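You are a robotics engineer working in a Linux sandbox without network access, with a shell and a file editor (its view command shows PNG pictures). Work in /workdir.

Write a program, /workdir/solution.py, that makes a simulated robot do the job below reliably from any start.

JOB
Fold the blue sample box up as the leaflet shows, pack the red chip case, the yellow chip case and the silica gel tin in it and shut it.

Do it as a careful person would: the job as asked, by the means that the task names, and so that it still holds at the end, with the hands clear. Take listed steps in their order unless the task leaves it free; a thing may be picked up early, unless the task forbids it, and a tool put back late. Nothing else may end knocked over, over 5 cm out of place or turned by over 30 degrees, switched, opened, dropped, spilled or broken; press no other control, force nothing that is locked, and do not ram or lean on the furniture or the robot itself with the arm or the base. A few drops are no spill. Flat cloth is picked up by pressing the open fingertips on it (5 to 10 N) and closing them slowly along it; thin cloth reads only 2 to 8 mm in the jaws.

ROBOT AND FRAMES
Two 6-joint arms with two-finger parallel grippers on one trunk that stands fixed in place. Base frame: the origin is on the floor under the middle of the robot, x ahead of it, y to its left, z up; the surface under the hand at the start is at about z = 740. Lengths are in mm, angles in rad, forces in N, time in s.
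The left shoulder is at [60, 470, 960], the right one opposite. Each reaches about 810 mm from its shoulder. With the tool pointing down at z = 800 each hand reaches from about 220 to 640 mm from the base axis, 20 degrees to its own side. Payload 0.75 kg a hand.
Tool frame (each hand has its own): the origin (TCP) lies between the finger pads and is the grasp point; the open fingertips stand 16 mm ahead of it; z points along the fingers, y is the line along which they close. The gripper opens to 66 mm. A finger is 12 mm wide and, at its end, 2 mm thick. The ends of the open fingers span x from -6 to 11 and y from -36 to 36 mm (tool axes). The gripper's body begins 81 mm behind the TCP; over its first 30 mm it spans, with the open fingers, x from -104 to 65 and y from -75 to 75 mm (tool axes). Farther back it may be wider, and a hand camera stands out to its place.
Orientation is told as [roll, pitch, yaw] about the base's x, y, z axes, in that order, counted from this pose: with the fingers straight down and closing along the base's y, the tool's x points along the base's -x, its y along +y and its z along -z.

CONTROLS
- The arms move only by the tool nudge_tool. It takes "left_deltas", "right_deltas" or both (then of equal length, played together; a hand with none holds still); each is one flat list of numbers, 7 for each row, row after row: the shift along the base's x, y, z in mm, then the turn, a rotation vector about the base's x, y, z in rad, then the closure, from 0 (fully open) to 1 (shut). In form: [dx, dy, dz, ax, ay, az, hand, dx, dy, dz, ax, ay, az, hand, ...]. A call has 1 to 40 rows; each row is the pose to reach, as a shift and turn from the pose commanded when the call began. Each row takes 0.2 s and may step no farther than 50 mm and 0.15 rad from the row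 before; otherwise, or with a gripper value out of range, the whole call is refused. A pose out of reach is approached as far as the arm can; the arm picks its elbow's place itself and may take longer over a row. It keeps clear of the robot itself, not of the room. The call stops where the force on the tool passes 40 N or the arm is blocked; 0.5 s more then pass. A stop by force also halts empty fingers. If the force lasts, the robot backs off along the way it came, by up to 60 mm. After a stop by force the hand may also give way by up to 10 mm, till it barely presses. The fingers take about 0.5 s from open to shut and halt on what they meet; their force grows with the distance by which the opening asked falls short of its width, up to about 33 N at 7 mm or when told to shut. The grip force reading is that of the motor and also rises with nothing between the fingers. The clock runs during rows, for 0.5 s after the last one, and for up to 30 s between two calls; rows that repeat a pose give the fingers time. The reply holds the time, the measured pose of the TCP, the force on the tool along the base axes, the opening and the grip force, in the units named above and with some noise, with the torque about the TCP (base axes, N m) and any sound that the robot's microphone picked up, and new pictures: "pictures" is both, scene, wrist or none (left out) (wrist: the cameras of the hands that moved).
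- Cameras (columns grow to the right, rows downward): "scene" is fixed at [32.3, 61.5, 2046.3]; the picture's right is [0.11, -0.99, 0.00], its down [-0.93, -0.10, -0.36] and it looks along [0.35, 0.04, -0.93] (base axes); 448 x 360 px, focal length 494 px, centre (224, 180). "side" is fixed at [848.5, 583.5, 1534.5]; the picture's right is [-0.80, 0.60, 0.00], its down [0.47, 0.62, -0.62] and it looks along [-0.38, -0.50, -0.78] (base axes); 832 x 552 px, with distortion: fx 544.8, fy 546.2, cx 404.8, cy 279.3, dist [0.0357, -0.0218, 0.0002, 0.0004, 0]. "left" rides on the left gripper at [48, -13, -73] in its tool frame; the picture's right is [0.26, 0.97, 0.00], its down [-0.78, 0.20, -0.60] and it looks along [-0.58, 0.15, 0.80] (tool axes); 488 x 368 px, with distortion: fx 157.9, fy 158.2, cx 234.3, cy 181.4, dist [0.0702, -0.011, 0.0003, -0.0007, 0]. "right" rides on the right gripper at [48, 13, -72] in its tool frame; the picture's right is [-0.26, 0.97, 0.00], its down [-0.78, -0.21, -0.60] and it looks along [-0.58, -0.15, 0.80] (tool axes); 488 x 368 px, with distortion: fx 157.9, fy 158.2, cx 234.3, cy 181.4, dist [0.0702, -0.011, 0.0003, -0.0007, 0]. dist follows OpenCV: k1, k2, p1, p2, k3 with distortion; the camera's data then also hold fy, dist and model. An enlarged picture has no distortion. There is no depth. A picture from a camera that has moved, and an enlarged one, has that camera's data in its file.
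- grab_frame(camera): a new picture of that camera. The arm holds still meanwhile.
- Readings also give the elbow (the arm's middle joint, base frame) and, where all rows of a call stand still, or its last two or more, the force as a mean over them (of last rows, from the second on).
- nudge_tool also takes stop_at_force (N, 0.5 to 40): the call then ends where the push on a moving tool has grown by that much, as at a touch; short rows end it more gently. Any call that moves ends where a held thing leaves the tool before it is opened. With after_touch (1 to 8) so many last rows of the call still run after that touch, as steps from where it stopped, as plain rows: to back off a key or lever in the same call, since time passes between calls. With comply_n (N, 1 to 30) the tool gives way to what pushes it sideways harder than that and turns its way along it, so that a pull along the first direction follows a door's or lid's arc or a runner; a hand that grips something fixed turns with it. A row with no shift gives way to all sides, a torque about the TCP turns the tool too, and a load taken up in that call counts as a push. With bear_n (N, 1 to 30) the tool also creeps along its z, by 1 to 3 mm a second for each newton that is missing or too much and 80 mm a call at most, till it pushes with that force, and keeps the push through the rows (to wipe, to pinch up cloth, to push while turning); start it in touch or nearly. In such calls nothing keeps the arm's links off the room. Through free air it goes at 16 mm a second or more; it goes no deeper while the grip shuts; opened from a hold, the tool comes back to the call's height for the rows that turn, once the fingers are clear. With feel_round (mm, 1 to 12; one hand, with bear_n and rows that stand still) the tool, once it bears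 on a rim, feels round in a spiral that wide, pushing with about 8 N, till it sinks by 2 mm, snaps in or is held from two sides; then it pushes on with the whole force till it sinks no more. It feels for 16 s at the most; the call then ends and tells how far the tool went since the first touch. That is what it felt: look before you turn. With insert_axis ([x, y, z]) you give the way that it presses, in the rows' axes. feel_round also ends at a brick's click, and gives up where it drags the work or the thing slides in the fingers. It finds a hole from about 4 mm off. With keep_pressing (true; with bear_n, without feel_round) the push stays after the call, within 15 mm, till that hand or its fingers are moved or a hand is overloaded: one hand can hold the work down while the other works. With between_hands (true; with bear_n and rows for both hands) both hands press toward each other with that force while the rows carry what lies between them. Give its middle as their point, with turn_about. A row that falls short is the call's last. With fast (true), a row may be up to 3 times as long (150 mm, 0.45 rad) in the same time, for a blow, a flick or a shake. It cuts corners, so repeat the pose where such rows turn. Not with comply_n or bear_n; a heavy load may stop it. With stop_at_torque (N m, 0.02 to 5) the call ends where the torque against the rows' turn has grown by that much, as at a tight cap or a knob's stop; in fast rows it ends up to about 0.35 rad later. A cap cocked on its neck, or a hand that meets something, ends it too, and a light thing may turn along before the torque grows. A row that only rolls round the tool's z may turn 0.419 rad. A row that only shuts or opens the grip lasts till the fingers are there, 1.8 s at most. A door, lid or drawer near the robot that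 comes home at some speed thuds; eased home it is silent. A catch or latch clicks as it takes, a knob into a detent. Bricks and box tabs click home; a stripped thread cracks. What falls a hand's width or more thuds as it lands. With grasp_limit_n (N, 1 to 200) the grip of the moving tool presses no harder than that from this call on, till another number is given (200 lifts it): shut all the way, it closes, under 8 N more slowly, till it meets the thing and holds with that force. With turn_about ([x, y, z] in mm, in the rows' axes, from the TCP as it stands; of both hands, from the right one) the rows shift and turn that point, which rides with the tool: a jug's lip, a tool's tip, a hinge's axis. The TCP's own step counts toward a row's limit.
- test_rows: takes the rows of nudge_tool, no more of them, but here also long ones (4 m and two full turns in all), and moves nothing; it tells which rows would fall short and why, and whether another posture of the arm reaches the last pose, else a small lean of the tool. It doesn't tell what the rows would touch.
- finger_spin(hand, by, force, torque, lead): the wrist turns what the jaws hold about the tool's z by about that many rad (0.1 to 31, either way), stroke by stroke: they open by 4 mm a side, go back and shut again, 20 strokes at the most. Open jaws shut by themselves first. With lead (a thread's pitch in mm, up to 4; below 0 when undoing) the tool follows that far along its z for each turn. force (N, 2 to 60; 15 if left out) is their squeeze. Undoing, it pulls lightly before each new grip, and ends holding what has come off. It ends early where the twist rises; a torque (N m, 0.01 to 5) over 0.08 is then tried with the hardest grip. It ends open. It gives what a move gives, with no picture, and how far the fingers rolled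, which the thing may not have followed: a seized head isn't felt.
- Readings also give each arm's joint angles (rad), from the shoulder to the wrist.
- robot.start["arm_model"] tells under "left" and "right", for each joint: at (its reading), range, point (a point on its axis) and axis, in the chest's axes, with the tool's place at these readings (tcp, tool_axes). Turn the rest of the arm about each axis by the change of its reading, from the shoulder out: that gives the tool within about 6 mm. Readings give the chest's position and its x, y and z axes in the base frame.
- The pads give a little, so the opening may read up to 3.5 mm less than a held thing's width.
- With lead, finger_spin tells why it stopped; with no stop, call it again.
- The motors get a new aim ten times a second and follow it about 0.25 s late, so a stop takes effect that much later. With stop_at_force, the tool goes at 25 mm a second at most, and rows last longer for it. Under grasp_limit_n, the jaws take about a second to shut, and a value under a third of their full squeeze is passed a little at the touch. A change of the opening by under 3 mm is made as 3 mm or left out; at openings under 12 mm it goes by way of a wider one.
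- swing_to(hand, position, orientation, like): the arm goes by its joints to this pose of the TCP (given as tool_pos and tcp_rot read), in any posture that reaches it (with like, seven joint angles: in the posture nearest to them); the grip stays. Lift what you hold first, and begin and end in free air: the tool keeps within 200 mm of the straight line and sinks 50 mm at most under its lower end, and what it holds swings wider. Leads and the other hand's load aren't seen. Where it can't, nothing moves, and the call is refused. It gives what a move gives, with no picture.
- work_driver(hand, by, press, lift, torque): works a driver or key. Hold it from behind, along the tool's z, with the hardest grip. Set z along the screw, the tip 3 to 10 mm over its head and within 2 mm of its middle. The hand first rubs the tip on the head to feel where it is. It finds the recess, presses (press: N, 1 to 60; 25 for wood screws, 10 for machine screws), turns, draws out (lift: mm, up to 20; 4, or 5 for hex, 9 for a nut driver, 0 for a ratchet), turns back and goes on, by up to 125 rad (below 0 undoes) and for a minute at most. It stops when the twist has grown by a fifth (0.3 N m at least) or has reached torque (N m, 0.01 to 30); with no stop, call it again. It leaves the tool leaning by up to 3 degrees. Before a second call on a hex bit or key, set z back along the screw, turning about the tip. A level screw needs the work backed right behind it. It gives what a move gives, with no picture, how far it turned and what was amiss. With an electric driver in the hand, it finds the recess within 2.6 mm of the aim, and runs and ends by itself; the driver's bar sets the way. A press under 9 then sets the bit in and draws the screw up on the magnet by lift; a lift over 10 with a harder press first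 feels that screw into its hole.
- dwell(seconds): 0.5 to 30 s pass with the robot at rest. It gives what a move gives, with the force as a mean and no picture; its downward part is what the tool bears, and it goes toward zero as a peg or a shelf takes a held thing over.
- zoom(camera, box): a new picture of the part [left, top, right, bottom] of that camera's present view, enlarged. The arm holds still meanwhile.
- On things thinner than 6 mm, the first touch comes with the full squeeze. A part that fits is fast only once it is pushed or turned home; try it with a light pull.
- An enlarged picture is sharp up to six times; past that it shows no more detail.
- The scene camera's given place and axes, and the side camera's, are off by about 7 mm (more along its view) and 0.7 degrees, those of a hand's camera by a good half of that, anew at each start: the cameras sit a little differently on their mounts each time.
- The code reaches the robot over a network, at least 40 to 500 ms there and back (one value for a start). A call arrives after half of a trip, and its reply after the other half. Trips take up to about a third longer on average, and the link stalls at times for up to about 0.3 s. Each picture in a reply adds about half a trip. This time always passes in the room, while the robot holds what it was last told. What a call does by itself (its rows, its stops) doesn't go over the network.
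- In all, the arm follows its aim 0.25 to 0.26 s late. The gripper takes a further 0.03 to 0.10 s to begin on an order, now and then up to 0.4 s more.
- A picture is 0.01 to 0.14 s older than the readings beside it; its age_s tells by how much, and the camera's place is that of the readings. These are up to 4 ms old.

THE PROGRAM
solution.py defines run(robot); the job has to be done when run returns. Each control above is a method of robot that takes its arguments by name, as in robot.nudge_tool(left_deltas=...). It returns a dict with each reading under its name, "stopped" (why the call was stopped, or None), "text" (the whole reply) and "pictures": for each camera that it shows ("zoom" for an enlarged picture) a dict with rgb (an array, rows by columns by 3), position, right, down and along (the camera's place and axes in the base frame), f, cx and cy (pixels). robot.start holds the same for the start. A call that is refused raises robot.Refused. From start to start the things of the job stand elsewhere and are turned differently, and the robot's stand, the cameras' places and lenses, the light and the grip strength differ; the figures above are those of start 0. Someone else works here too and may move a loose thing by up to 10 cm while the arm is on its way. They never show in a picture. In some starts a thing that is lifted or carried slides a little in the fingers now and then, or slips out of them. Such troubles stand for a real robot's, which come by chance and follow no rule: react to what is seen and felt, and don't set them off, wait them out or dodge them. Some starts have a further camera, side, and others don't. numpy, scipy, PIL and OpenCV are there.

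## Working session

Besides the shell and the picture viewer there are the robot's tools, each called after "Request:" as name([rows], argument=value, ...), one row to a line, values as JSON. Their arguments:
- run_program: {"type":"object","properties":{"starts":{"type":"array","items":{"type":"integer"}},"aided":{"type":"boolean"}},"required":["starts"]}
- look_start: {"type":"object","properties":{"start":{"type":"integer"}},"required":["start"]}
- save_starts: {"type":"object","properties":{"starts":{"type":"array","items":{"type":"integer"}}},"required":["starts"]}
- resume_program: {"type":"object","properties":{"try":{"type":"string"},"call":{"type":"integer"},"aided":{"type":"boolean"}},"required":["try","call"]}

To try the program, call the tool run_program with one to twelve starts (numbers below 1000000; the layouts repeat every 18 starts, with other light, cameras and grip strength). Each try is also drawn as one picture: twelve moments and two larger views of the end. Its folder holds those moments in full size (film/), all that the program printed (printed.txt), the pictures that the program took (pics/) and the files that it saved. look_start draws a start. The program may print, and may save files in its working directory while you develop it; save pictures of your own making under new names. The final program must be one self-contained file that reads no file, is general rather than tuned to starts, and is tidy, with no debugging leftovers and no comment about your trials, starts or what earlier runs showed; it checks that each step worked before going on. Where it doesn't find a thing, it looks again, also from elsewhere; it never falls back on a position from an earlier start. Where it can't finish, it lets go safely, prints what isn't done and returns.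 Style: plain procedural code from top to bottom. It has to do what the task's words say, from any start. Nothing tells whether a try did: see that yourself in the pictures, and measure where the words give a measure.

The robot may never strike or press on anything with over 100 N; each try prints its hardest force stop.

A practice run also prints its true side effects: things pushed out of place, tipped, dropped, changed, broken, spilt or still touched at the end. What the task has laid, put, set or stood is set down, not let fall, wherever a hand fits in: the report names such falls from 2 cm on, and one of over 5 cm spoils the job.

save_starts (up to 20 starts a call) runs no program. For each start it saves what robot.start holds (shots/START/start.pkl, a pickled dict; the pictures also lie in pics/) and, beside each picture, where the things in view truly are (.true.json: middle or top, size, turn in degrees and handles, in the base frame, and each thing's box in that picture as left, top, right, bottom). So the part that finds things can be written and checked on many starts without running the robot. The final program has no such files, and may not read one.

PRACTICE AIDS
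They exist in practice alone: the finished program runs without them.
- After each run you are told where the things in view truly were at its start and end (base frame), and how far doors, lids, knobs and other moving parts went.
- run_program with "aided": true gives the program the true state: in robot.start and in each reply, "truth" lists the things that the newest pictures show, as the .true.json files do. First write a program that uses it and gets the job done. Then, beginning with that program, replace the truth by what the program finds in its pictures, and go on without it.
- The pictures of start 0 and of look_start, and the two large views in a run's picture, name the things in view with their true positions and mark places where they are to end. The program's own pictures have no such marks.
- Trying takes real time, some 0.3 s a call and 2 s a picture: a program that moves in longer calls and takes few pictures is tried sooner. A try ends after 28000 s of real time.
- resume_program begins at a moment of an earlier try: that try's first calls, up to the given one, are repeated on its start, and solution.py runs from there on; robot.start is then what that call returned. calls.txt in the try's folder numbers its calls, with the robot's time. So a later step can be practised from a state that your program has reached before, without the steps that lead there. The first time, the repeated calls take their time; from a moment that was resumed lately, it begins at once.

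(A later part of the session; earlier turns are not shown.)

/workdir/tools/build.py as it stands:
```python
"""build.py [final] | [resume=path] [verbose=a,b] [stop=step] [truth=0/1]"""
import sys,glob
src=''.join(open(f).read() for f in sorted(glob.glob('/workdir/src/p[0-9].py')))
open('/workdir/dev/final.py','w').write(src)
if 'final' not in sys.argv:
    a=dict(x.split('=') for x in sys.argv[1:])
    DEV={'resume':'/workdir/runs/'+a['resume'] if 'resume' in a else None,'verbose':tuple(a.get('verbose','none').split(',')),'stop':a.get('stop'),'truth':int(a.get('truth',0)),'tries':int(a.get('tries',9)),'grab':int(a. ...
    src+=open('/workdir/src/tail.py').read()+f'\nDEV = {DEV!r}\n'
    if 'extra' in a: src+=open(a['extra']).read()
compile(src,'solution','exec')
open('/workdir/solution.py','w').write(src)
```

Request:
run_program(starts=[18,21,26,29,33])

```text
start 18: the program ran to its end; ended at 1039 s after 241 calls; force stops 0; side effects: none; picture: runs/067_start18/film.png
truly, at the start (base frame, mm): blue sample box middle [434.0, 20.0, 741.0], turned -3.0 degrees; red chip case middle [616.0, -200.0, 749.0], turned -67.0 degrees; blue sample box inside top [434.0, 22.0, 743.0], turned -3.0 degrees; yellow chip case middle [430.0, -234.0, 749.0], turned 151.0 degrees; silica gel tin middle [633.0, 446.0, 748.0], turned -105.0 degrees; blue sample box left back ear middle [332.0, 136.0, 741.0], turned to 0.0 degrees (shut 90.0, open 0.0); blue sample box back wall middle [439.0, 132.0, 741.0], turned to -0.0 degrees (shut 90.0, open 0.0); blue sample box left lid wing middle [347.0, 247.0, 741.0], turned to 0.0 degrees (shut 90.0, open 0.0); blue sample box left side middle [327.0, 25.0, 741.0], turned to -0.0 degrees (shut 90.0,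 open 0.0); blue sample box left front ear middle [322.0, -88.0, 741.0], turned to -0.0 degrees (shut 90.0, open 0.0); blue sample box lid middle [443.0, 239.0, 741.0], turned to 0.0 degrees (shut 90.0, open 0.0); blue sample box front wall middle [429.0, -92.0, 741.0], turned to -0.0 degrees (shut 90.0, open 0.0); blue sample box wall top middle [428.0, -121.0, 741.0], turned to -0.0 degrees (shut 90.0, open 0.0); blue sample box inner wall middle [426.0, -149.0, 741.0], turned to -0.0 degrees (shut 90.0, open 0.0); blue sample box right back ear middle [546.0, 127.0, 741.0], turned to 0.0 degrees (shut 90.0, open 0.0); blue sample box right lid wing middle [540.0, 238.0, 741.0], turned to 0.0 degrees (shut 90.0, open 0.0)
truly, at the end (base frame, mm): blue sample box middle [405.0, -21.0, 741.0], turned -15.0 degrees; red chip case middle [362.0, -24.0, 752.0], turned 75.0 degrees; blue sample box inside top [406.0, -20.0, 743.0], turned -15.0 degrees; yellow chip case middle [423.0, -41.0, 752.0], turned -105.0 degrees; silica gel tin middle [416.0, 28.0, 751.0], turned -45.0 degrees; blue sample box wall top middle [384.0, -102.0, 793.0], turned to 80.1 degrees (shut 90.0, open 0.0); blue sample box front wall middle [383.0, -105.0, 767.0], turned to 89.5 degrees (shut 90.0, open 0.0); blue sample box left front ear middle [333.0, -89.0, 767.0], turned to 89.6 degrees (shut 90.0, open 0.0); blue sample box inner wall middle [385.0, -98.0, 768.0], turned to 99.0 degrees (shut 90.0, open 0.0); blue sample box right front ear middle [435.0, -115.0, 767.0], turned to 89.6 degrees (shut 90.0, open 0.0); blue sample box lid flap middle [386.0, -94.0, 765.0], turned to 85.2 degrees (shut 90.0, open 0.0); blue sample box left back ear middle [375.0, 73.0, 767.0], turned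 to 89.5 degrees (shut 90.0, open 0.0); blue sample box back wall middle [427.0, 64.0, 767.0], turned to 87.7 degrees (shut 90.0, open 0.0); blue sample box lid middle [407.0, -14.0, 789.0], turned to 94.6 degrees (shut 90.0, open 0.0); blue sample box left side middle [326.0, 0.0, 767.0], turned to 89.7 degrees (shut 90.0, open 0.0); blue sample box left lid wing middle [333.0, 3.0, 769.0], turned to 91.9 degrees (shut 90.0, open 0.0)
truly, parts that move: blue sample box left back ear turns from 90 (shut) to 0 (open) degrees: 0 at the start, -29 to 157.4 on the way, 89.5 at the end; blue sample box back wall turns from 90 (shut) to 0 (open) degrees: -0 at the start, -2.2 to 90.5 on the way, 87.7 at the end; blue sample box left lid wing turns from 90 (shut) to 0 (open) degrees: 0 at the start, 0 to 172 on the way, 91.9 at the end; blue sample box left side turns from 90 (shut) to 0 (open) degrees: -0 at the start, -10.1 to 147.1 on the way, 89.7 at the end; blue sample box left front ear turns from 90 (shut) to 0 (open) degrees: -0 at the start, -29.1 to 162.4 on the way, 89.6 at the end; blue sample box lid turns from 90 (shut) to 0 (open) degrees: 0 at the start, -1.3 to 94.7 on the way, 94.6 at the end; blue sample box front wall turns from 90 (shut) to 0 (open) degrees: -0 at the start, -0 to 91.1 on the way, 89.5 at the end; blue sample box wall top turns from 90 (shut) to 0 (open) degrees: -0 at the start, -0 to 97.2 on the way, 80.1 at the end
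Trying to pack the silica gel tin: the silica gel tin is not between the pads.
The box is folded, packed and shut.

start 21: the program ran to its end; ended at 347 s after 91 calls; force stops 5, the hardest at 40 N; side effects: none; picture: runs/067_start21/film.png
truly, at the start (base frame, mm): blue sample box middle [362.0, 31.0, 741.0], turned -146.0 degrees; red chip case middle [647.0, -314.0, 749.0], turned -55.0 degrees; blue sample box inside top [363.0, 29.0, 743.0], turned -146.0 degrees; yellow chip case middle [472.0, -381.0, 749.0], turned 63.0 degrees; silica gel tin middle [459.0, 306.0, 748.0], turned -4.0 degrees; blue sample box right lid wing middle [406.0, -208.0, 741.0], turned to 0.0 degrees (shut 90.0, open 0.0); blue sample box lid flap middle [542.0, -236.0, 741.0], turned to 0.0 degrees (shut 90.0, open 0.0); blue sample box front wall middle [299.0, 124.0, 741.0], turned to -0.0 degrees (shut 90.0, open 0.0); blue sample box lid middle [485.0, -151.0, 741.0], turned to 0.0 degrees (shut 90.0, open 0.0); blue sample box wall top middle [283.0, 148.0, 741.0], turned to -0.0 degrees (shut 90.0, open 0.0); blue sample box left side middle [450.0, 91.0, 741.0], turned to -0.0 degrees (shut 90.0, open 0.0); blue sample box left front ear middle [387.0, 184.0, 741.0], turned to -0.0 degrees (shut 90.0, open 0.0); blue sample box inner wall middle [267.0, 171.0, 741.0], turned to -0.0 degrees (shut 90.0, open 0.0); blue sample box right side middle [273.0, -29.0, 741.0], turned to -0.0 degrees (shut 90.0, open 0.0); blue sample box right front ear middle [210.0, 64.0, 741.0], turned to -0.0 degrees (shut 90.0, open 0.0); blue sample box right back ear middle [336.0, -122.0, 741.0], turned to 0.0 degrees (shut 90.0, open 0.0)
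truly, at the end (base frame, mm): blue sample box middle [364.0, 59.0, 742.0], turned -146.0 degrees; red chip case middle [647.0, -314.0, 749.0], turned -55.0 degrees; blue sample box inside top [365.0, 57.0, 743.0], turned -146.0 degrees; yellow chip case middle [472.0, -381.0, 749.0], turned 63.0 degrees; silica gel tin middle [459.0, 306.0, 748.0], turned -4.0 degrees; blue sample box inner wall middle [268.0, 199.0, 742.0], turned to -0.2 degrees (shut 90.0, open 0.0); blue sample box left front ear middle [389.0, 212.0, 742.0], turned to 0.1 degrees (shut 90.0, open 0.0); blue sample box wall top middle [284.0, 175.0, 742.0], turned to -0.3 degrees (shut 90.0, open 0.0); blue sample box front wall middle [301.0, 151.0, 742.0], turned to 0.3 degrees (shut 90.0, open 0.0); blue sample box right lid wing middle [409.0, -180.0, 742.0], turned to 0.0 degrees (shut 90.0, open 0.0); blue sample box right back ear middle [338.0, -94.0, 742.0], turned to 1.2 degrees (shut 90.0, open 0.0); blue sample box right front ear middle [212.0, 91.0, 742.0], turned to 0.0 degrees (shut 90.0, open 0.0); blue sample box left side middle [452.0, 119.0, 742.0], turned to 0.0 degrees (shut 90.0, open 0.0); blue sample box lid flap middle [545.0, -207.0, 742.0], turned to 0.0 degrees (shut 90.0, open 0.0); blue sample box lid middle [487.0, -123.0, 741.0], turned to 0.0 degrees (shut 90.0, open 0.0); blue sample box back wall middle [427.0, -34.0, 742.0], turned to -0.0 degrees (shut 90.0, open 0.0)
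truly, parts that move: blue sample box right lid wing turns from 90 (shut) to 0 (open) degrees: 0 at the start, 0 to 0 on the way, 0 at the end; blue sample box lid flap turns from 90 (shut) to 0 (open) degrees: 0 at the start, 0 to 0 on the way, 0 at the end; blue sample box front wall turns from 90 (shut) to 0 (open) degrees: -0 at the start, -0.6 to 0.3 on the way, 0.3 at the end; blue sample box lid turns from 90 (shut) to 0 (open) degrees: 0 at the start, -0.1 to 0.1 on the way, 0 at the end; blue sample box wall top turns from 90 (shut) to 0 (open) degrees: -0 at the start, -0.3 to -0 on the way, -0.3 at the end; blue sample box left side turns from 90 (shut) to 0 (open) degrees: -0 at the start, -0 to -0 on the way, 0 at the end; blue sample box left front ear turns from 90 (shut) to 0 (open) degrees: -0 at the start, -0 to 0.1 on the way, 0.1 at the end; blue sample box inner wall turns from 90 (shut) to 0 (open) degrees: -0 at the start, -0.2 to -0 on the way, -0.2 at the end
Trying to crease the sides: stopped in row 3 (left hand): the force on the tool passed its limit at 40 N (the readings are from after the stop); the commanded pose is now the measured one.
Trying to crease the sides: stopped in row 4 (left hand): the force on the tool passed its limit at 40 N (the readings are from after the stop); the commanded pose is now the measured one.
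Trying to crease the sides: stopped in row 7 (left hand): the force on the tool passed its limit at 40 N (the readings are from after the stop); the commanded pose is now the measured one.
Trying to crease the sides: stopped in row 4 (left hand): the force on the tool passed its limit at 40 N (the readings are from after the stop); the commanded pose is now the measured one.
Trying to crease the sides: stopped in row 4 (left hand): the force on the tool passed its limit at 40 N (the readings are from after the stop); the commanded pose is now the measured one.
Gave up: five tries to crease the sides failed. Not done: crease the sides, stand the sides up, fold the front ears, fold the back ears, crease the front wall, roll the front wall over, crease the back wall, fold the flap, crease the wings, stand the wings up, pack the red chip case, pack the yellow chip case, pack the silica gel tin, shut the lid

start 26: the program ran to its end; ended at 1053 s after 232 calls; force stops 0; side effects: none; picture: runs/067_start26/film.png
truly, at the start (base frame, mm): blue sample box middle [388.0, 50.0, 741.0], turned -169.0 degrees; red chip case middle [358.0, -365.0, 749.0], turned -45.0 degrees; blue sample box inside top [388.0, 48.0, 743.0], turned -169.0 degrees; yellow chip case middle [642.0, -387.0, 749.0], turned -27.0 degrees; silica gel tin middle [479.0, 288.0, 748.0], turned 52.0 degrees; blue sample box right lid wing middle [335.0, -187.0, 741.0], turned to 0.0 degrees (shut 90.0, open 0.0); blue sample box lid middle [429.0, -165.0, 741.0], turned to 0.0 degrees (shut 90.0, open 0.0); blue sample box lid flap middle [448.0, -266.0, 741.0], turned to 0.0 degrees (shut 90.0, open 0.0); blue sample box right side middle [283.0, 30.0, 741.0], turned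 to -0.0 degrees (shut 90.0, open 0.0); blue sample box right front ear middle [262.0, 141.0, 741.0], turned to -0.0 degrees (shut 90.0, open 0.0); blue sample box right back ear middle [304.0, -80.0, 741.0], turned to 0.0 degrees (shut 90.0, open 0.0); blue sample box front wall middle [367.0, 160.0, 741.0], turned to -0.0 degrees (shut 90.0, open 0.0); blue sample box wall top middle [362.0, 189.0, 741.0], turned to -0.0 degrees (shut 90.0, open 0.0); blue sample box back wall middle [409.0, -60.0, 741.0], turned to -0.0 degrees (shut 90.0, open 0.0); blue sample box inner wall middle [356.0, 217.0, 741.0], turned to -0.0 degrees (shut 90.0, open 0.0); blue sample box left lid wing middle [525.0, -150.0, 741.0], turned to 0.0 degrees (shut 90.0, open 0.0)
truly, at the end (base frame, mm): blue sample box middle [388.0, 22.0, 741.0], turned -166.0 degrees; red chip case middle [425.0, 45.0, 752.0], turned -76.0 degrees; blue sample box inside top [388.0, 20.0, 743.0], turned -166.0 degrees; yellow chip case middle [355.0, 27.0, 752.0], turned 14.0 degrees; silica gel tin middle [404.0, -24.0, 751.0], turned 6.0 degrees; blue sample box wall top middle [367.0, 103.0, 793.0], turned to 79.9 degrees (shut 90.0, open 0.0); blue sample box front wall middle [366.0, 106.0, 767.0], turned to 89.5 degrees (shut 90.0, open 0.0); blue sample box right front ear middle [316.0, 90.0, 767.0], turned to 89.6 degrees (shut 90.0, open 0.0); blue sample box inner wall middle [368.0, 99.0, 769.0], turned to 99.2 degrees (shut 90.0, open 0.0); blue sample box lid flap middle [369.0, 95.0, 770.0], turned to 86.9 degrees (shut 90.0, open 0.0); blue sample box left front ear middle [418.0, 116.0, 767.0], turned to 89.6 degrees (shut 90.0, open 0.0); blue sample box right back ear middle [357.0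, -72.0, 767.0], turned to 89.4 degrees (shut 90.0, open 0.0); blue sample box back wall middle [410.0, -63.0, 767.0], turned to 87.6 degrees (shut 90.0, open 0.0); blue sample box lid middle [390.0, 15.0, 792.0], turned to 92.8 degrees (shut 90.0, open 0.0); blue sample box right lid wing middle [315.0, -1.0, 772.0], turned to 93.2 degrees (shut 90.0, open 0.0); blue sample box right side middle [309.0, 2.0, 767.0], turned to 89.7 degrees (shut 90.0, open 0.0)
truly, parts that move: blue sample box right lid wing turns from 90 (shut) to 0 (open) degrees: 0 at the start, 0 to 172 on the way, 93.2 at the end; blue sample box lid turns from 90 (shut) to 0 (open) degrees: 0 at the start, -2.3 to 92.8 on the way, 92.8 at the end; blue sample box lid flap turns from 90 (shut) to 0 (open) degrees: 0 at the start, 0 to 135.8 on the way, 86.9 at the end; blue sample box right side turns from 90 (shut) to 0 (open) degrees: -0 at the start, -8.2 to 147.5 on the way, 89.7 at the end; blue sample box right front ear turns from 90 (shut) to 0 (open) degrees: -0 at the start, -30.4 to 158.2 on the way, 89.6 at the end; blue sample box right back ear turns from 90 (shut) to 0 (open) degrees: 0 at the start, -30.3 to 158.2 on the way, 89.4 at the end; blue sample box front wall turns from 90 (shut) to 0 (open) degrees: -0 at the start, -0 to 90.5 on the way, 89.5 at the end; blue sample box wall top turns from 90 (shut) to 0 (open) degrees: -0 at the start, -0 to 98.2 on the way, 79.9 at the end
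Trying to roll the front wall over: the inner wall does not go in.
The box is folded, packed and shut.

start 29: the program ran to its end; ended at 383 s after 161 calls; force stops 0; side effects: pb tin on the floor; pb tin was dropped, not set down; silica gel tin was let fall 69 cm into its place; picture: runs/067_start29/film.png
truly, at the start (base frame, mm): blue sample box middle [468.0, 283.0, 741.0], turned 22.0 degrees; red chip case middle [372.0, -82.0, 749.0], turned -97.0 degrees; blue sample box inside top [468.0, 284.0, 743.0], turned 22.0 degrees; yellow chip case middle [503.0, 21.0, 749.0], turned -103.0 degrees; silica gel tin middle [261.0, 147.0, 748.0], turned 49.0 degrees; blue sample box left back ear middle [327.0, 347.0, 741.0], turned to 0.0 degrees (shut 90.0, open 0.0); blue sample box left side middle [369.0, 243.0, 741.0], turned to -0.0 degrees (shut 90.0, open 0.0); blue sample box back wall middle [426.0, 387.0, 741.0], turned to -0.0 degrees (shut 90.0, open 0.0); blue sample box left lid wing middle [296.0, 453.0, 741.0], turned to 0.0 degrees (shut 90.0, open 0.0); blue sample box left front ear middle [411.0, 139.0, 741.0], turned to -0.0 degrees (shut 90.0, open 0.0); blue sample box lid middle [387.0, 486.0, 741.0], turned to 0.0 degrees (shut 90.0, open 0.0); blue sample box front wall middle [510.0, 179.0, 741.0], turned to -0.0 degrees (shut 90.0, open 0.0); blue sample box right back ear middle [526.0, 426.0, 741.0], turned to 0.0 degrees (shut 90.0, open 0.0); blue sample box right side middle [568.0, 323.0, 741.0], turned to -0.0 degrees (shut 90.0, open 0.0); blue sample box wall top middle [521.0, 152.0, 741.0], turned to -0.0 degrees (shut 90.0, open 0.0); blue sample box right lid wing middle [475.0, 525.0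, 741.0], turned to 0.0 degrees (shut 90.0, open 0.0)
truly, at the end (base frame, mm): blue sample box middle [468.0, 283.0, 741.0], turned 22.0 degrees; red chip case middle [522.0, -281.0, 749.0], turned -157.0 degrees; blue sample box inside top [468.0, 284.0, 743.0], turned 22.0 degrees; yellow chip case middle [584.0, -341.0, 749.0], turned -168.0 degrees; silica gel tin middle [493.0, -442.0, 8.0], turned -41.0 degrees; blue sample box left back ear middle [327.0, 347.0, 741.0], turned to 0.0 degrees (shut 90.0, open 0.0); blue sample box left lid wing middle [296.0, 453.0, 741.0], turned to 0.0 degrees (shut 90.0, open 0.0); blue sample box left side middle [369.0, 243.0, 741.0], turned to -0.0 degrees (shut 90.0, open 0.0); blue sample box back wall middle [426.0, 387.0, 741.0], turned to -0.0 degrees (shut 90.0, open 0.0); blue sample box lid middle [387.0, 486.0, 741.0], turned to 0.0 degrees (shut 90.0, open 0.0); blue sample box lid flap middle [349.0, 581.0, 741.0], turned to 0.0 degrees (shut 90.0, open 0.0); blue sample box right back ear middle [526.0, 426.0, 741.0], turned to 0.0 degrees (shut 90.0, open 0.0); blue sample box left front ear middle [411.0, 139.0, 741.0], turned to -0.0 degrees (shut 90.0, open 0.0); blue sample box right lid wing middle [475.0, 525.0, 741.0], turned to 0.0 degrees (shut 90.0, open 0.0); blue sample box right side middle [568.0, 323.0, 741.0], turned to -0.0 degrees (shut 90.0, open 0.0); blue sample box front wall middle [510.0, 179.0, 741.0], turned to -0.0 degrees (shut 90.0, open 0.0)
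truly, parts that move: blue sample box left back ear turns from 90 (shut) to 0 (open) degrees: 0 at the start, 0 to 0 on the way, 0 at the end; blue sample box left side turns from 90 (shut) to 0 (open) degrees: -0 at the start, -0 to -0 on the way, -0 at the end; blue sample box back wall turns from 90 (shut) to 0 (open) degrees: -0 at the start, -0 to -0 on the way, -0 at the end; blue sample box left lid wing turns from 90 (shut) to 0 (open) degrees: 0 at the start, 0 to 0 on the way, 0 at the end; blue sample box left front ear turns from 90 (shut) to 0 (open) degrees: -0 at the start, -0 to -0 on the way, -0 at the end; blue sample box lid turns from 90 (shut) to 0 (open) degrees: 0 at the start, 0 to 0 on the way, 0 at the end; blue sample box front wall turns from 90 (shut) to 0 (open) degrees: -0 at the start, -0 to -0 on the way, -0 at the end; blue sample box right back ear turns from 90 (shut) to 0 (open) degrees: 0 at the start, 0 to 0 on the way, 0 at the end
Trying to lay the yellow chip case aside: a place is out of the right hand's reach.
Trying to lay the yellow chip case aside: stopped in row 18 (right hand): the held thing left the tool; the commanded pose is now the measured one.
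Trying to lay the silica gel tin aside: right hand out of reach, approached as far as the arm can.
Trying to lay the silica gel tin aside: the silica gel tin is not to be seen.
Trying to lay the silica gel tin aside: the silica gel tin is not to be seen.
Trying to lay the silica gel tin aside: the silica gel tin is not to be seen.
Trying to lay the silica gel tin aside: the silica gel tin is not to be seen.
Gave up: five tries to lay the silica gel tin aside failed. Not done: lay the silica gel tin aside, crease the sides, stand the sides up, fold the front ears, fold the back ears, crease the front wall, roll the front wall over, crease the back wall, fold the flap, crease the wings, stand the wings up, pack the red chip case, pack the yellow chip case, pack the silica gel tin, shut the lid

start 33: the program ran to its end; ended at 1009 s after 252 calls; force stops 0; side effects: none; picture: runs/067_start33/film.png
truly, at the start (base frame, mm): blue sample box middle [425.0, -49.0, 741.0], turned 24.0 degrees; red chip case middle [449.0, -410.0, 749.0], turned -158.0 degrees; blue sample box inside top [424.0, -48.0, 743.0], turned 24.0 degrees; yellow chip case middle [504.0, -284.0, 749.0], turned 140.0 degrees; silica gel tin middle [556.0, 349.0, 748.0], turned 152.0 degrees; blue sample box left front ear middle [373.0, -196.0, 741.0], turned to -0.0 degrees (shut 90.0, open 0.0); blue sample box inner wall middle [494.0, -204.0, 741.0], turned to -0.0 degrees (shut 90.0, open 0.0); blue sample box back wall middle [379.0, 53.0, 741.0], turned to -0.0 degrees (shut 90.0, open 0.0); blue sample box wall top middle [483.0, -178.0, 741.0], turned to -0.0 degrees (shut 90.0, open 0.0); blue sample box lid middle [335.0, 151.0, 741.0], turned to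 0.0 degrees (shut 90.0, open 0.0); blue sample box left back ear middle [282.0, 9.0, 741.0], turned to 0.0 degrees (shut 90.0, open 0.0); blue sample box left lid wing middle [245.0, 114.0, 741.0], turned to 0.0 degrees (shut 90.0, open 0.0); blue sample box front wall middle [471.0, -152.0, 741.0], turned to -0.0 degrees (shut 90.0, open 0.0); blue sample box right back ear middle [477.0, 96.0, 741.0], turned to 0.0 degrees (shut 90.0, open 0.0); blue sample box right lid wing middle [422.0, 193.0, 741.0], turned to 0.0 degrees (shut 90.0, open 0.0); blue sample box left side middle [327.0, -93.0, 741.0], turned to -0.0 degrees (shut 90.0, open 0.0)
truly, at the end (base frame, mm): blue sample box middle [391.0, -18.0, 741.0], turned -14.0 degrees; red chip case middle [425.0, -43.0, 752.0], turned -15.0 degrees; blue sample box inside top [391.0, -16.0, 743.0], turned -14.0 degrees; yellow chip case middle [358.0, -24.0, 752.0], turned -105.0 degrees; silica gel tin middle [402.0, 31.0, 751.0], turned -136.0 degrees; blue sample box wall top middle [370.0, -98.0, 793.0], turned to 80.2 degrees (shut 90.0, open 0.0); blue sample box front wall middle [369.0, -102.0, 767.0], turned to 89.5 degrees (shut 90.0, open 0.0); blue sample box left front ear middle [320.0, -85.0, 767.0], turned to 89.6 degrees (shut 90.0, open 0.0); blue sample box inner wall middle [371.0, -95.0, 768.0], turned to 98.9 degrees (shut 90.0, open 0.0); blue sample box lid flap middle [372.0, -90.0, 765.0], turned to 85.2 degrees (shut 90.0, open 0.0); blue sample box left back ear middle [360.0, 76.0, 767.0], turned to 89.5 degrees (shut 90.0, open 0.0); blue sample box back wall middle [412.0, 67.0, 767.0], turned to 87.7 degrees (shut 90.0, open 0.0); blue sample box lid middle [393.0, -11.0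, 789.0], turned to 94.5 degrees (shut 90.0, open 0.0); blue sample box left side middle [312.0, 3.0, 767.0], turned to 89.7 degrees (shut 90.0, open 0.0); blue sample box left lid wing middle [317.0, 6.0, 769.0], turned to 88.0 degrees (shut 90.0, open 0.0); blue sample box right back ear middle [463.0, 50.0, 767.0], turned to 89.5 degrees (shut 90.0, open 0.0)
truly, parts that move: blue sample box left front ear turns from 90 (shut) to 0 (open) degrees: -0 at the start, -22.2 to 155.9 on the way, 89.6 at the end; blue sample box inner wall turns from 90 (shut) to 0 (open) degrees: -0 at the start, -0 to 107.5 on the way, 98.9 at the end; blue sample box back wall turns from 90 (shut) to 0 (open) degrees: -0 at the start, -2.2 to 90.5 on the way, 87.7 at the end; blue sample box wall top turns from 90 (shut) to 0 (open) degrees: -0 at the start, -0 to 96.9 on the way, 80.2 at the end; blue sample box lid turns from 90 (shut) to 0 (open) degrees: 0 at the start, -1.3 to 94.7 on the way, 94.5 at the end; blue sample box left back ear turns from 90 (shut) to 0 (open) degrees: 0 at the start, -22.2 to 157.3 on the way, 89.5 at the end; blue sample box left lid wing turns from 90 (shut) to 0 (open) degrees: 0 at the start, 0 to 166.4 on the way, 88 at the end; blue sample box front wall turns from 90 (shut) to 0 (open) degrees: -0 at the start, -0 to 92.3 on the way, 89.5 at the end
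Trying to pack the yellow chip case: stopped in row 20 (right hand): the held thing left the tool; the commanded pose is now the measured one.
Trying to pack the silica gel tin: the silica gel tin is not between the pads.
The box is folded, packed and shut.
```

```bash
cd /workdir; md5sum solution.py; ls runs/067_start21 runs/067_start29; ls runs/067_start29/pics | wc -l; head -c 1500 runs/067_start21/calls.txt; echo; sed -n '28,60p' runs/067_start21/calls.txt | cut -c1-200
```

```text
fa907c29efb10655cd28a46e2fcefd85  solution.py
runs/067_start21:
calls.txt
film
film.png
pics
printed.txt
solution.py

runs/067_start29:
calls.txt
film
film.png
pics
printed.txt
solution.py
282
1 2.1 s swing_to
2 4.0 s swing_to
3 5.7 s nudge_tool
4 5.8 s grab_frame
5 6.5 s zoom
6 9.3 s nudge_tool
7 11.6 s nudge_tool
8 16.8 s nudge_tool
9 21.8 s nudge_tool
10 26.5 s nudge_tool
11 29.4 s nudge_tool
12 34.8 s nudge_tool
13 38.9 s nudge_tool
14 43.7 s nudge_tool
15 43.9 s zoom
16 49.0 s nudge_tool
17 49.4 s zoom
18 49.7 s zoom
19 52.7 s nudge_tool
20 53.1 s zoom
21 53.4 s zoom
22 75.3 s nudge_tool
23 80.6 s nudge_tool
24 84.4 s nudge_tool
25 87.0 s nudge_tool
26 95.5 s nudge_tool
27 96.8 s nudge_tool
28 98.1 s nudge_tool
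29 99.4 s nudge_tool
30 102.1 s nudge_tool
31 105.3 s nudge_tool
32 112.0 s nudge_tool
33 112.4 s zoom
34 122.2 s nudge_tool
35 127.5 s nudge_tool
36 131.1 s nudge_tool
37 133.7 s nudge_tool
38 143.0 s nudge_tool
39 151.3 s nudge_tool
40 152.8 s nudge_tool
41 154.6 s nudge_tool
42 155.9 s nudge_tool
43 158.6 s nudge_tool
44 161.1 s nudge_tool
45 164.8 s nudge_tool
46 165.2 s zoom
47 175.0 s nudge_tool
48 180.4 s nudge_tool
49 183.7 s nudge_tool
50 186.4 s nudge_tool
51 188.7 s nudge_tool
52 189.9 s nudge_tool
53 191.2 s nudge_tool
54 193.7 s nudge_tool
55 196.9 s nudge_tool
56 203.4 s nudge_tool
57 203.8 s zoom
58 213.6 s nudge_tool
59 219.0 s nudge_tool
60 222.9 s nudge_tool
61 225.6 s nudge_tool
62 238.4 s nudge_tool
63 242.1 s nudge_tool
64 246.4 s nudge_tool
65 250.3 s nudge_tool
66 263.6 s nudge_tool
67 271.9 s nudge_tool
68 273.3 s nudge_tool
69 275.1 s nudge_tool
70 276.4 s nudge_tool
71 278.9 s nudge_tool
72 281.4 s nudge_tool
73 285.1 s nudge_t
28 98.1 s nudge_tool
29 99.4 s nudge_tool
30 102.1 s nudge_tool
31 105.3 s nudge_tool
32 112.0 s nudge_tool
33 112.4 s zoom
34 122.2 s nudge_tool
35 127.5 s nudge_tool
36 131.1 s nudge_tool
37 133.7 s nudge_tool
38 143.0 s nudge_tool
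39 151.3 s nudge_tool
40 152.8 s nudge_tool
41 154.6 s nudge_tool
42 155.9 s nudge_tool
43 158.6 s nudge_tool
44 161.1 s nudge_tool
45 164.8 s nudge_tool
46 165.2 s zoom
47 175.0 s nudge_tool
48 180.4 s nudge_tool
49 183.7 s nudge_tool
50 186.4 s nudge_tool
51 188.7 s nudge_tool
52 189.9 s nudge_tool
53 191.2 s nudge_tool
54 193.7 s nudge_tool
55 196.9 s nudge_tool
56 203.4 s nudge_tool
57 203.8 s zoom
58 213.6 s nudge_tool
59 219.0 s nudge_tool
60 222.9 s nudge_tool
```

View /workdir/runs/067_start29/film.png

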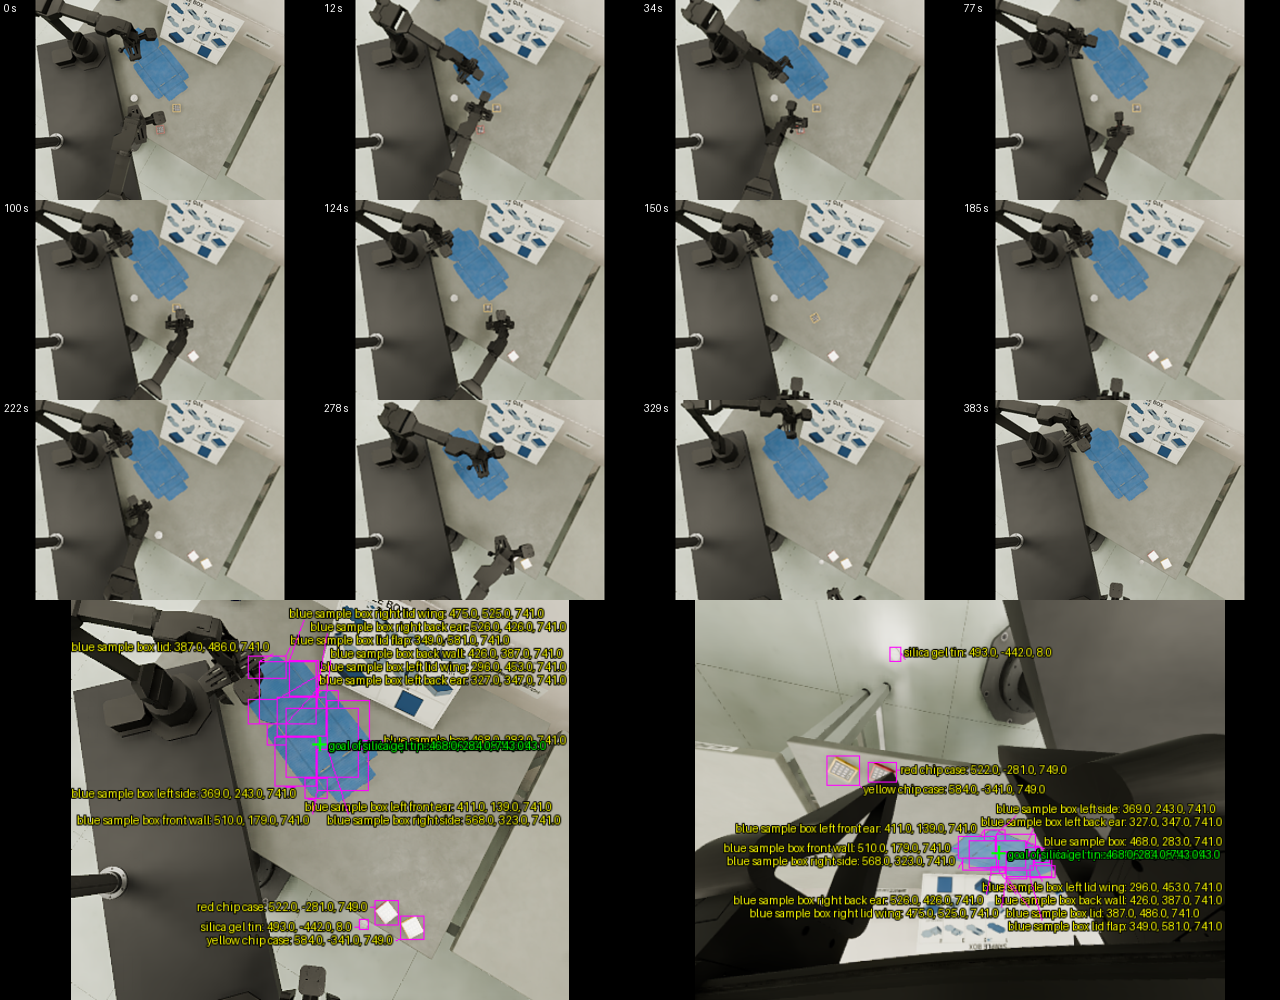

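```bash
cd /workdir; python3 tools/build.py verbose=all tries=3 grab=0 stop=press_sides
```

```text
(no output)
```

Request:
run_program(starts=[21,29], aided=true)

```text
start 21: the program ran to its end; ended at 210 s after 50 calls; force stops 1, the hardest at 40 N; side effects: none; picture: runs/068_start21/film.png
truly, at the start (base frame, mm): blue sample box middle [362.0, 31.0, 741.0], turned -146.0 degrees; red chip case middle [647.0, -314.0, 749.0], turned -55.0 degrees; blue sample box inside top [363.0, 29.0, 743.0], turned -146.0 degrees; yellow chip case middle [472.0, -381.0, 749.0], turned 63.0 degrees; silica gel tin middle [459.0, 306.0, 748.0], turned -4.0 degrees; blue sample box right lid wing middle [406.0, -208.0, 741.0], turned to 0.0 degrees (shut 90.0, open 0.0); blue sample box lid flap middle [542.0, -236.0, 741.0], turned to 0.0 degrees (shut 90.0, open 0.0); blue sample box front wall middle [299.0, 124.0, 741.0], turned to -0.0 degrees (shut 90.0, open 0.0); blue sample box lid middle [485.0, -151.0, 741.0], turned to 0.0 degrees (shut 90.0, open 0.0); blue sample box wall top middle [283.0, 148.0, 741.0], turned to -0.0 degrees (shut 90.0, open 0.0); blue sample box left side middle [450.0, 91.0, 741.0], turned to -0.0 degrees (shut 90.0, open 0.0); blue sample box left front ear middle [387.0, 184.0, 741.0], turned to -0.0 degrees (shut 90.0, open 0.0); blue sample box inner wall middle [267.0, 171.0, 741.0], turned to -0.0 degrees (shut 90.0, open 0.0); blue sample box right side middle [273.0, -29.0, 741.0], turned to -0.0 degrees (shut 90.0, open 0.0); blue sample box right front ear middle [210.0, 64.0, 741.0], turned to -0.0 degrees (shut 90.0, open 0.0); blue sample box right back ear middle [336.0, -122.0, 741.0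], turned to 0.0 degrees (shut 90.0, open 0.0)
truly, at the end (base frame, mm): blue sample box middle [385.0, 1.0, 742.0], turned -139.0 degrees; red chip case middle [647.0, -314.0, 749.0], turned -55.0 degrees; blue sample box inside top [386.0, -1.0, 743.0], turned -139.0 degrees; yellow chip case middle [472.0, -381.0, 749.0], turned 63.0 degrees; silica gel tin middle [459.0, 306.0, 748.0], turned -4.0 degrees; blue sample box right back ear middle [384.0, -149.0, 760.0], turned to 0.0 degrees (shut 90.0, open 0.0); blue sample box right lid wing middle [458.0, -231.0, 742.0], turned to 0.1 degrees (shut 90.0, open 0.0); blue sample box left front ear middle [386.0, 151.0, 759.0], turned to 0.0 degrees (shut 90.0, open 0.0); blue sample box inner wall middle [274.0, 129.0, 742.0], turned to -0.0 degrees (shut 90.0, open 0.0); blue sample box wall top middle [292.0, 107.0, 742.0], turned to -0.0 degrees (shut 90.0, open 0.0); blue sample box right side middle [310.0, -64.0, 761.0], turned to 47.9 degrees (shut 90.0, open 0.0); blue sample box front wall middle [311.0, 85.0, 742.0], turned to 0.1 degrees (shut 90.0, open 0.0); blue sample box lid middle [529.0, -165.0, 741.0], turned to 0.0 degrees (shut 90.0, open 0.0); blue sample box back wall middle [459.0, -84.0, 742.0], turned to -0.1 degrees (shut 90.0, open 0.0); blue sample box lid flap middle [596.0, -242.0, 742.0], turned to 0.0 degrees (shut 90.0, open 0.0); blue sample box right front ear middle [237.0, 21.0, 760.0], turned to 0.0 degrees (shut 90.0, open 0.0)
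truly, parts that move: blue sample box right lid wing turns from 90 (shut) to 0 (open) degrees: 0 at the start, 0 to 0.1 on the way, 0.1 at the end; blue sample box lid flap turns from 90 (shut) to 0 (open) degrees: 0 at the start, 0 to 0 on the way, 0 at the end; blue sample box front wall turns from 90 (shut) to 0 (open) degrees: -0 at the start, -0 to 0.1 on the way, 0.1 at the end; blue sample box lid turns from 90 (shut) to 0 (open) degrees: 0 at the start, 0 to 3.8 on the way, 0 at the end; blue sample box wall top turns from 90 (shut) to 0 (open) degrees: -0 at the start, -0 to -0 on the way, -0 at the end; blue sample box left side turns from 90 (shut) to 0 (open) degrees: -0 at the start, -0 to 88.5 on the way, 44.8 at the end; blue sample box left front ear turns from 90 (shut) to 0 (open) degrees: -0 at the start, -0 to -0 on the way, 0 at the end; blue sample box inner wall turns from 90 (shut) to 0 (open) degrees: -0 at the start, -0 to -0 on the way, -0 at the end
Trying to crease the sides: stopped in row 35 (left hand): the force on the tool passed its limit at 40 N (the readings are from after the stop); the commanded pose is now the measured one.

start 29: the program ran to its end; ended at 622 s after 155 calls; force stops 0; side effects: none; picture: runs/068_start29/film.png
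truly, at the start (base frame, mm): blue sample box middle [468.0, 283.0, 741.0], turned 22.0 degrees; red chip case middle [372.0, -82.0, 749.0], turned -97.0 degrees; blue sample box inside top [468.0, 284.0, 743.0], turned 22.0 degrees; yellow chip case middle [503.0, 21.0, 749.0], turned -103.0 degrees; silica gel tin middle [261.0, 147.0, 748.0], turned 49.0 degrees; blue sample box left back ear middle [327.0, 347.0, 741.0], turned to 0.0 degrees (shut 90.0, open 0.0); blue sample box left side middle [369.0, 243.0, 741.0], turned to -0.0 degrees (shut 90.0, open 0.0); blue sample box back wall middle [426.0, 387.0, 741.0], turned to -0.0 degrees (shut 90.0, open 0.0); blue sample box left lid wing middle [296.0, 453.0, 741.0], turned to 0.0 degrees (shut 90.0, open 0.0); blue sample box left front ear middle [411.0, 139.0, 741.0], turned to -0.0 degrees (shut 90.0, open 0.0); blue sample box lid middle [387.0, 486.0, 741.0], turned to 0.0 degrees (shut 90.0, open 0.0); blue sample box front wall middle [510.0, 179.0, 741.0], turned to -0.0 degrees (shut 90.0, open 0.0); blue sample box right back ear middle [526.0, 426.0, 741.0], turned to 0.0 degrees (shut 90.0, open 0.0); blue sample box right side middle [568.0, 323.0, 741.0], turned to -0.0 degrees (shut 90.0, open 0.0); blue sample box wall top middle [521.0, 152.0, 741.0], turned to -0.0 degrees (shut 90.0, open 0.0); blue sample box right lid wing middle [475.0, 525.0, 741.0], turned to 0.0 degrees (shut 90.0, open 0.0)
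truly, at the end (base frame, mm): blue sample box middle [388.0, 5.0, 741.0], turned -40.0 degrees; red chip case middle [526.0, -280.0, 749.0], turned -157.0 degrees; blue sample box inside top [389.0, 7.0, 743.0], turned -40.0 degrees; yellow chip case middle [711.0, 258.0, 749.0], turned -108.0 degrees; silica gel tin middle [592.0, -351.0, 748.0], turned -14.0 degrees; blue sample box left back ear middle [385.0, 154.0, 760.0], turned to 1.2 degrees (shut 90.0, open 0.0); blue sample box left lid wing middle [458.0, 238.0, 742.0], turned to 0.3 degrees (shut 90.0, open 0.0); blue sample box right front ear middle [391.0, -145.0, 759.0], turned to 0.1 degrees (shut 90.0, open 0.0); blue sample box inner wall middle [278.0, -124.0, 742.0], turned to -0.3 degrees (shut 90.0, open 0.0); blue sample box wall top middle [297.0, -103.0, 742.0], turned to -0.3 degrees (shut 90.0, open 0.0); blue sample box front wall middle [315.0, -80.0, 742.0], turned to 0.3 degrees (shut 90.0, open 0.0); blue sample box left side middle [312.0, 69.0, 760.0], turned to 46.6 degrees (shut 90.0, open 0.0); blue sample box lid middle [529.0, 173.0, 742.0], turned to -0.7 degrees (shut 90.0, open 0.0); blue sample box back wall middle [460.0, 91.0, 742.0], turned to 0.5 degrees (shut 90.0, open 0.0); blue sample box left front ear middle [240.0, -17.0, 760.0], turned to 0.1 degrees (shut 90.0, open 0.0); blue sample box right side middle [464.0, -59.0, 760.0], turned to 44.5 degrees (shut 90.0, open 0.0)
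truly, parts that move: blue sample box left back ear turns from 90 (shut) to 0 (open) degrees: 0 at the start, 0 to 1.5 on the way, 1.2 at the end; blue sample box left side turns from 90 (shut) to 0 (open) degrees: -0 at the start, -8.9 to 92.5 on the way, 46.6 at the end; blue sample box back wall turns from 90 (shut) to 0 (open) degrees: -0 at the start, -0.1 to 6.1 on the way, 0.5 at the end; blue sample box left lid wing turns from 90 (shut) to 0 (open) degrees: 0 at the start, 0 to 0.3 on the way, 0.3 at the end; blue sample box left front ear turns from 90 (shut) to 0 (open) degrees: -0 at the start, -0 to 0.1 on the way, 0.1 at the end; blue sample box lid turns from 90 (shut) to 0 (open) degrees: 0 at the start, -0.7 to 3.1 on the way, -0.7 at the end; blue sample box front wall turns from 90 (shut) to 0 (open) degrees: -0 at the start, -1.1 to 0.6 on the way, 0.3 at the end; blue sample box right back ear turns from 90 (shut) to 0 (open) degrees: 0 at the start, 0 to 2.6 on the way, 2.4 at the end
Trying to crease the sides: the fingertips missed the slots.
Trying to crease the sides: the blank slipped out of the fingers.
```

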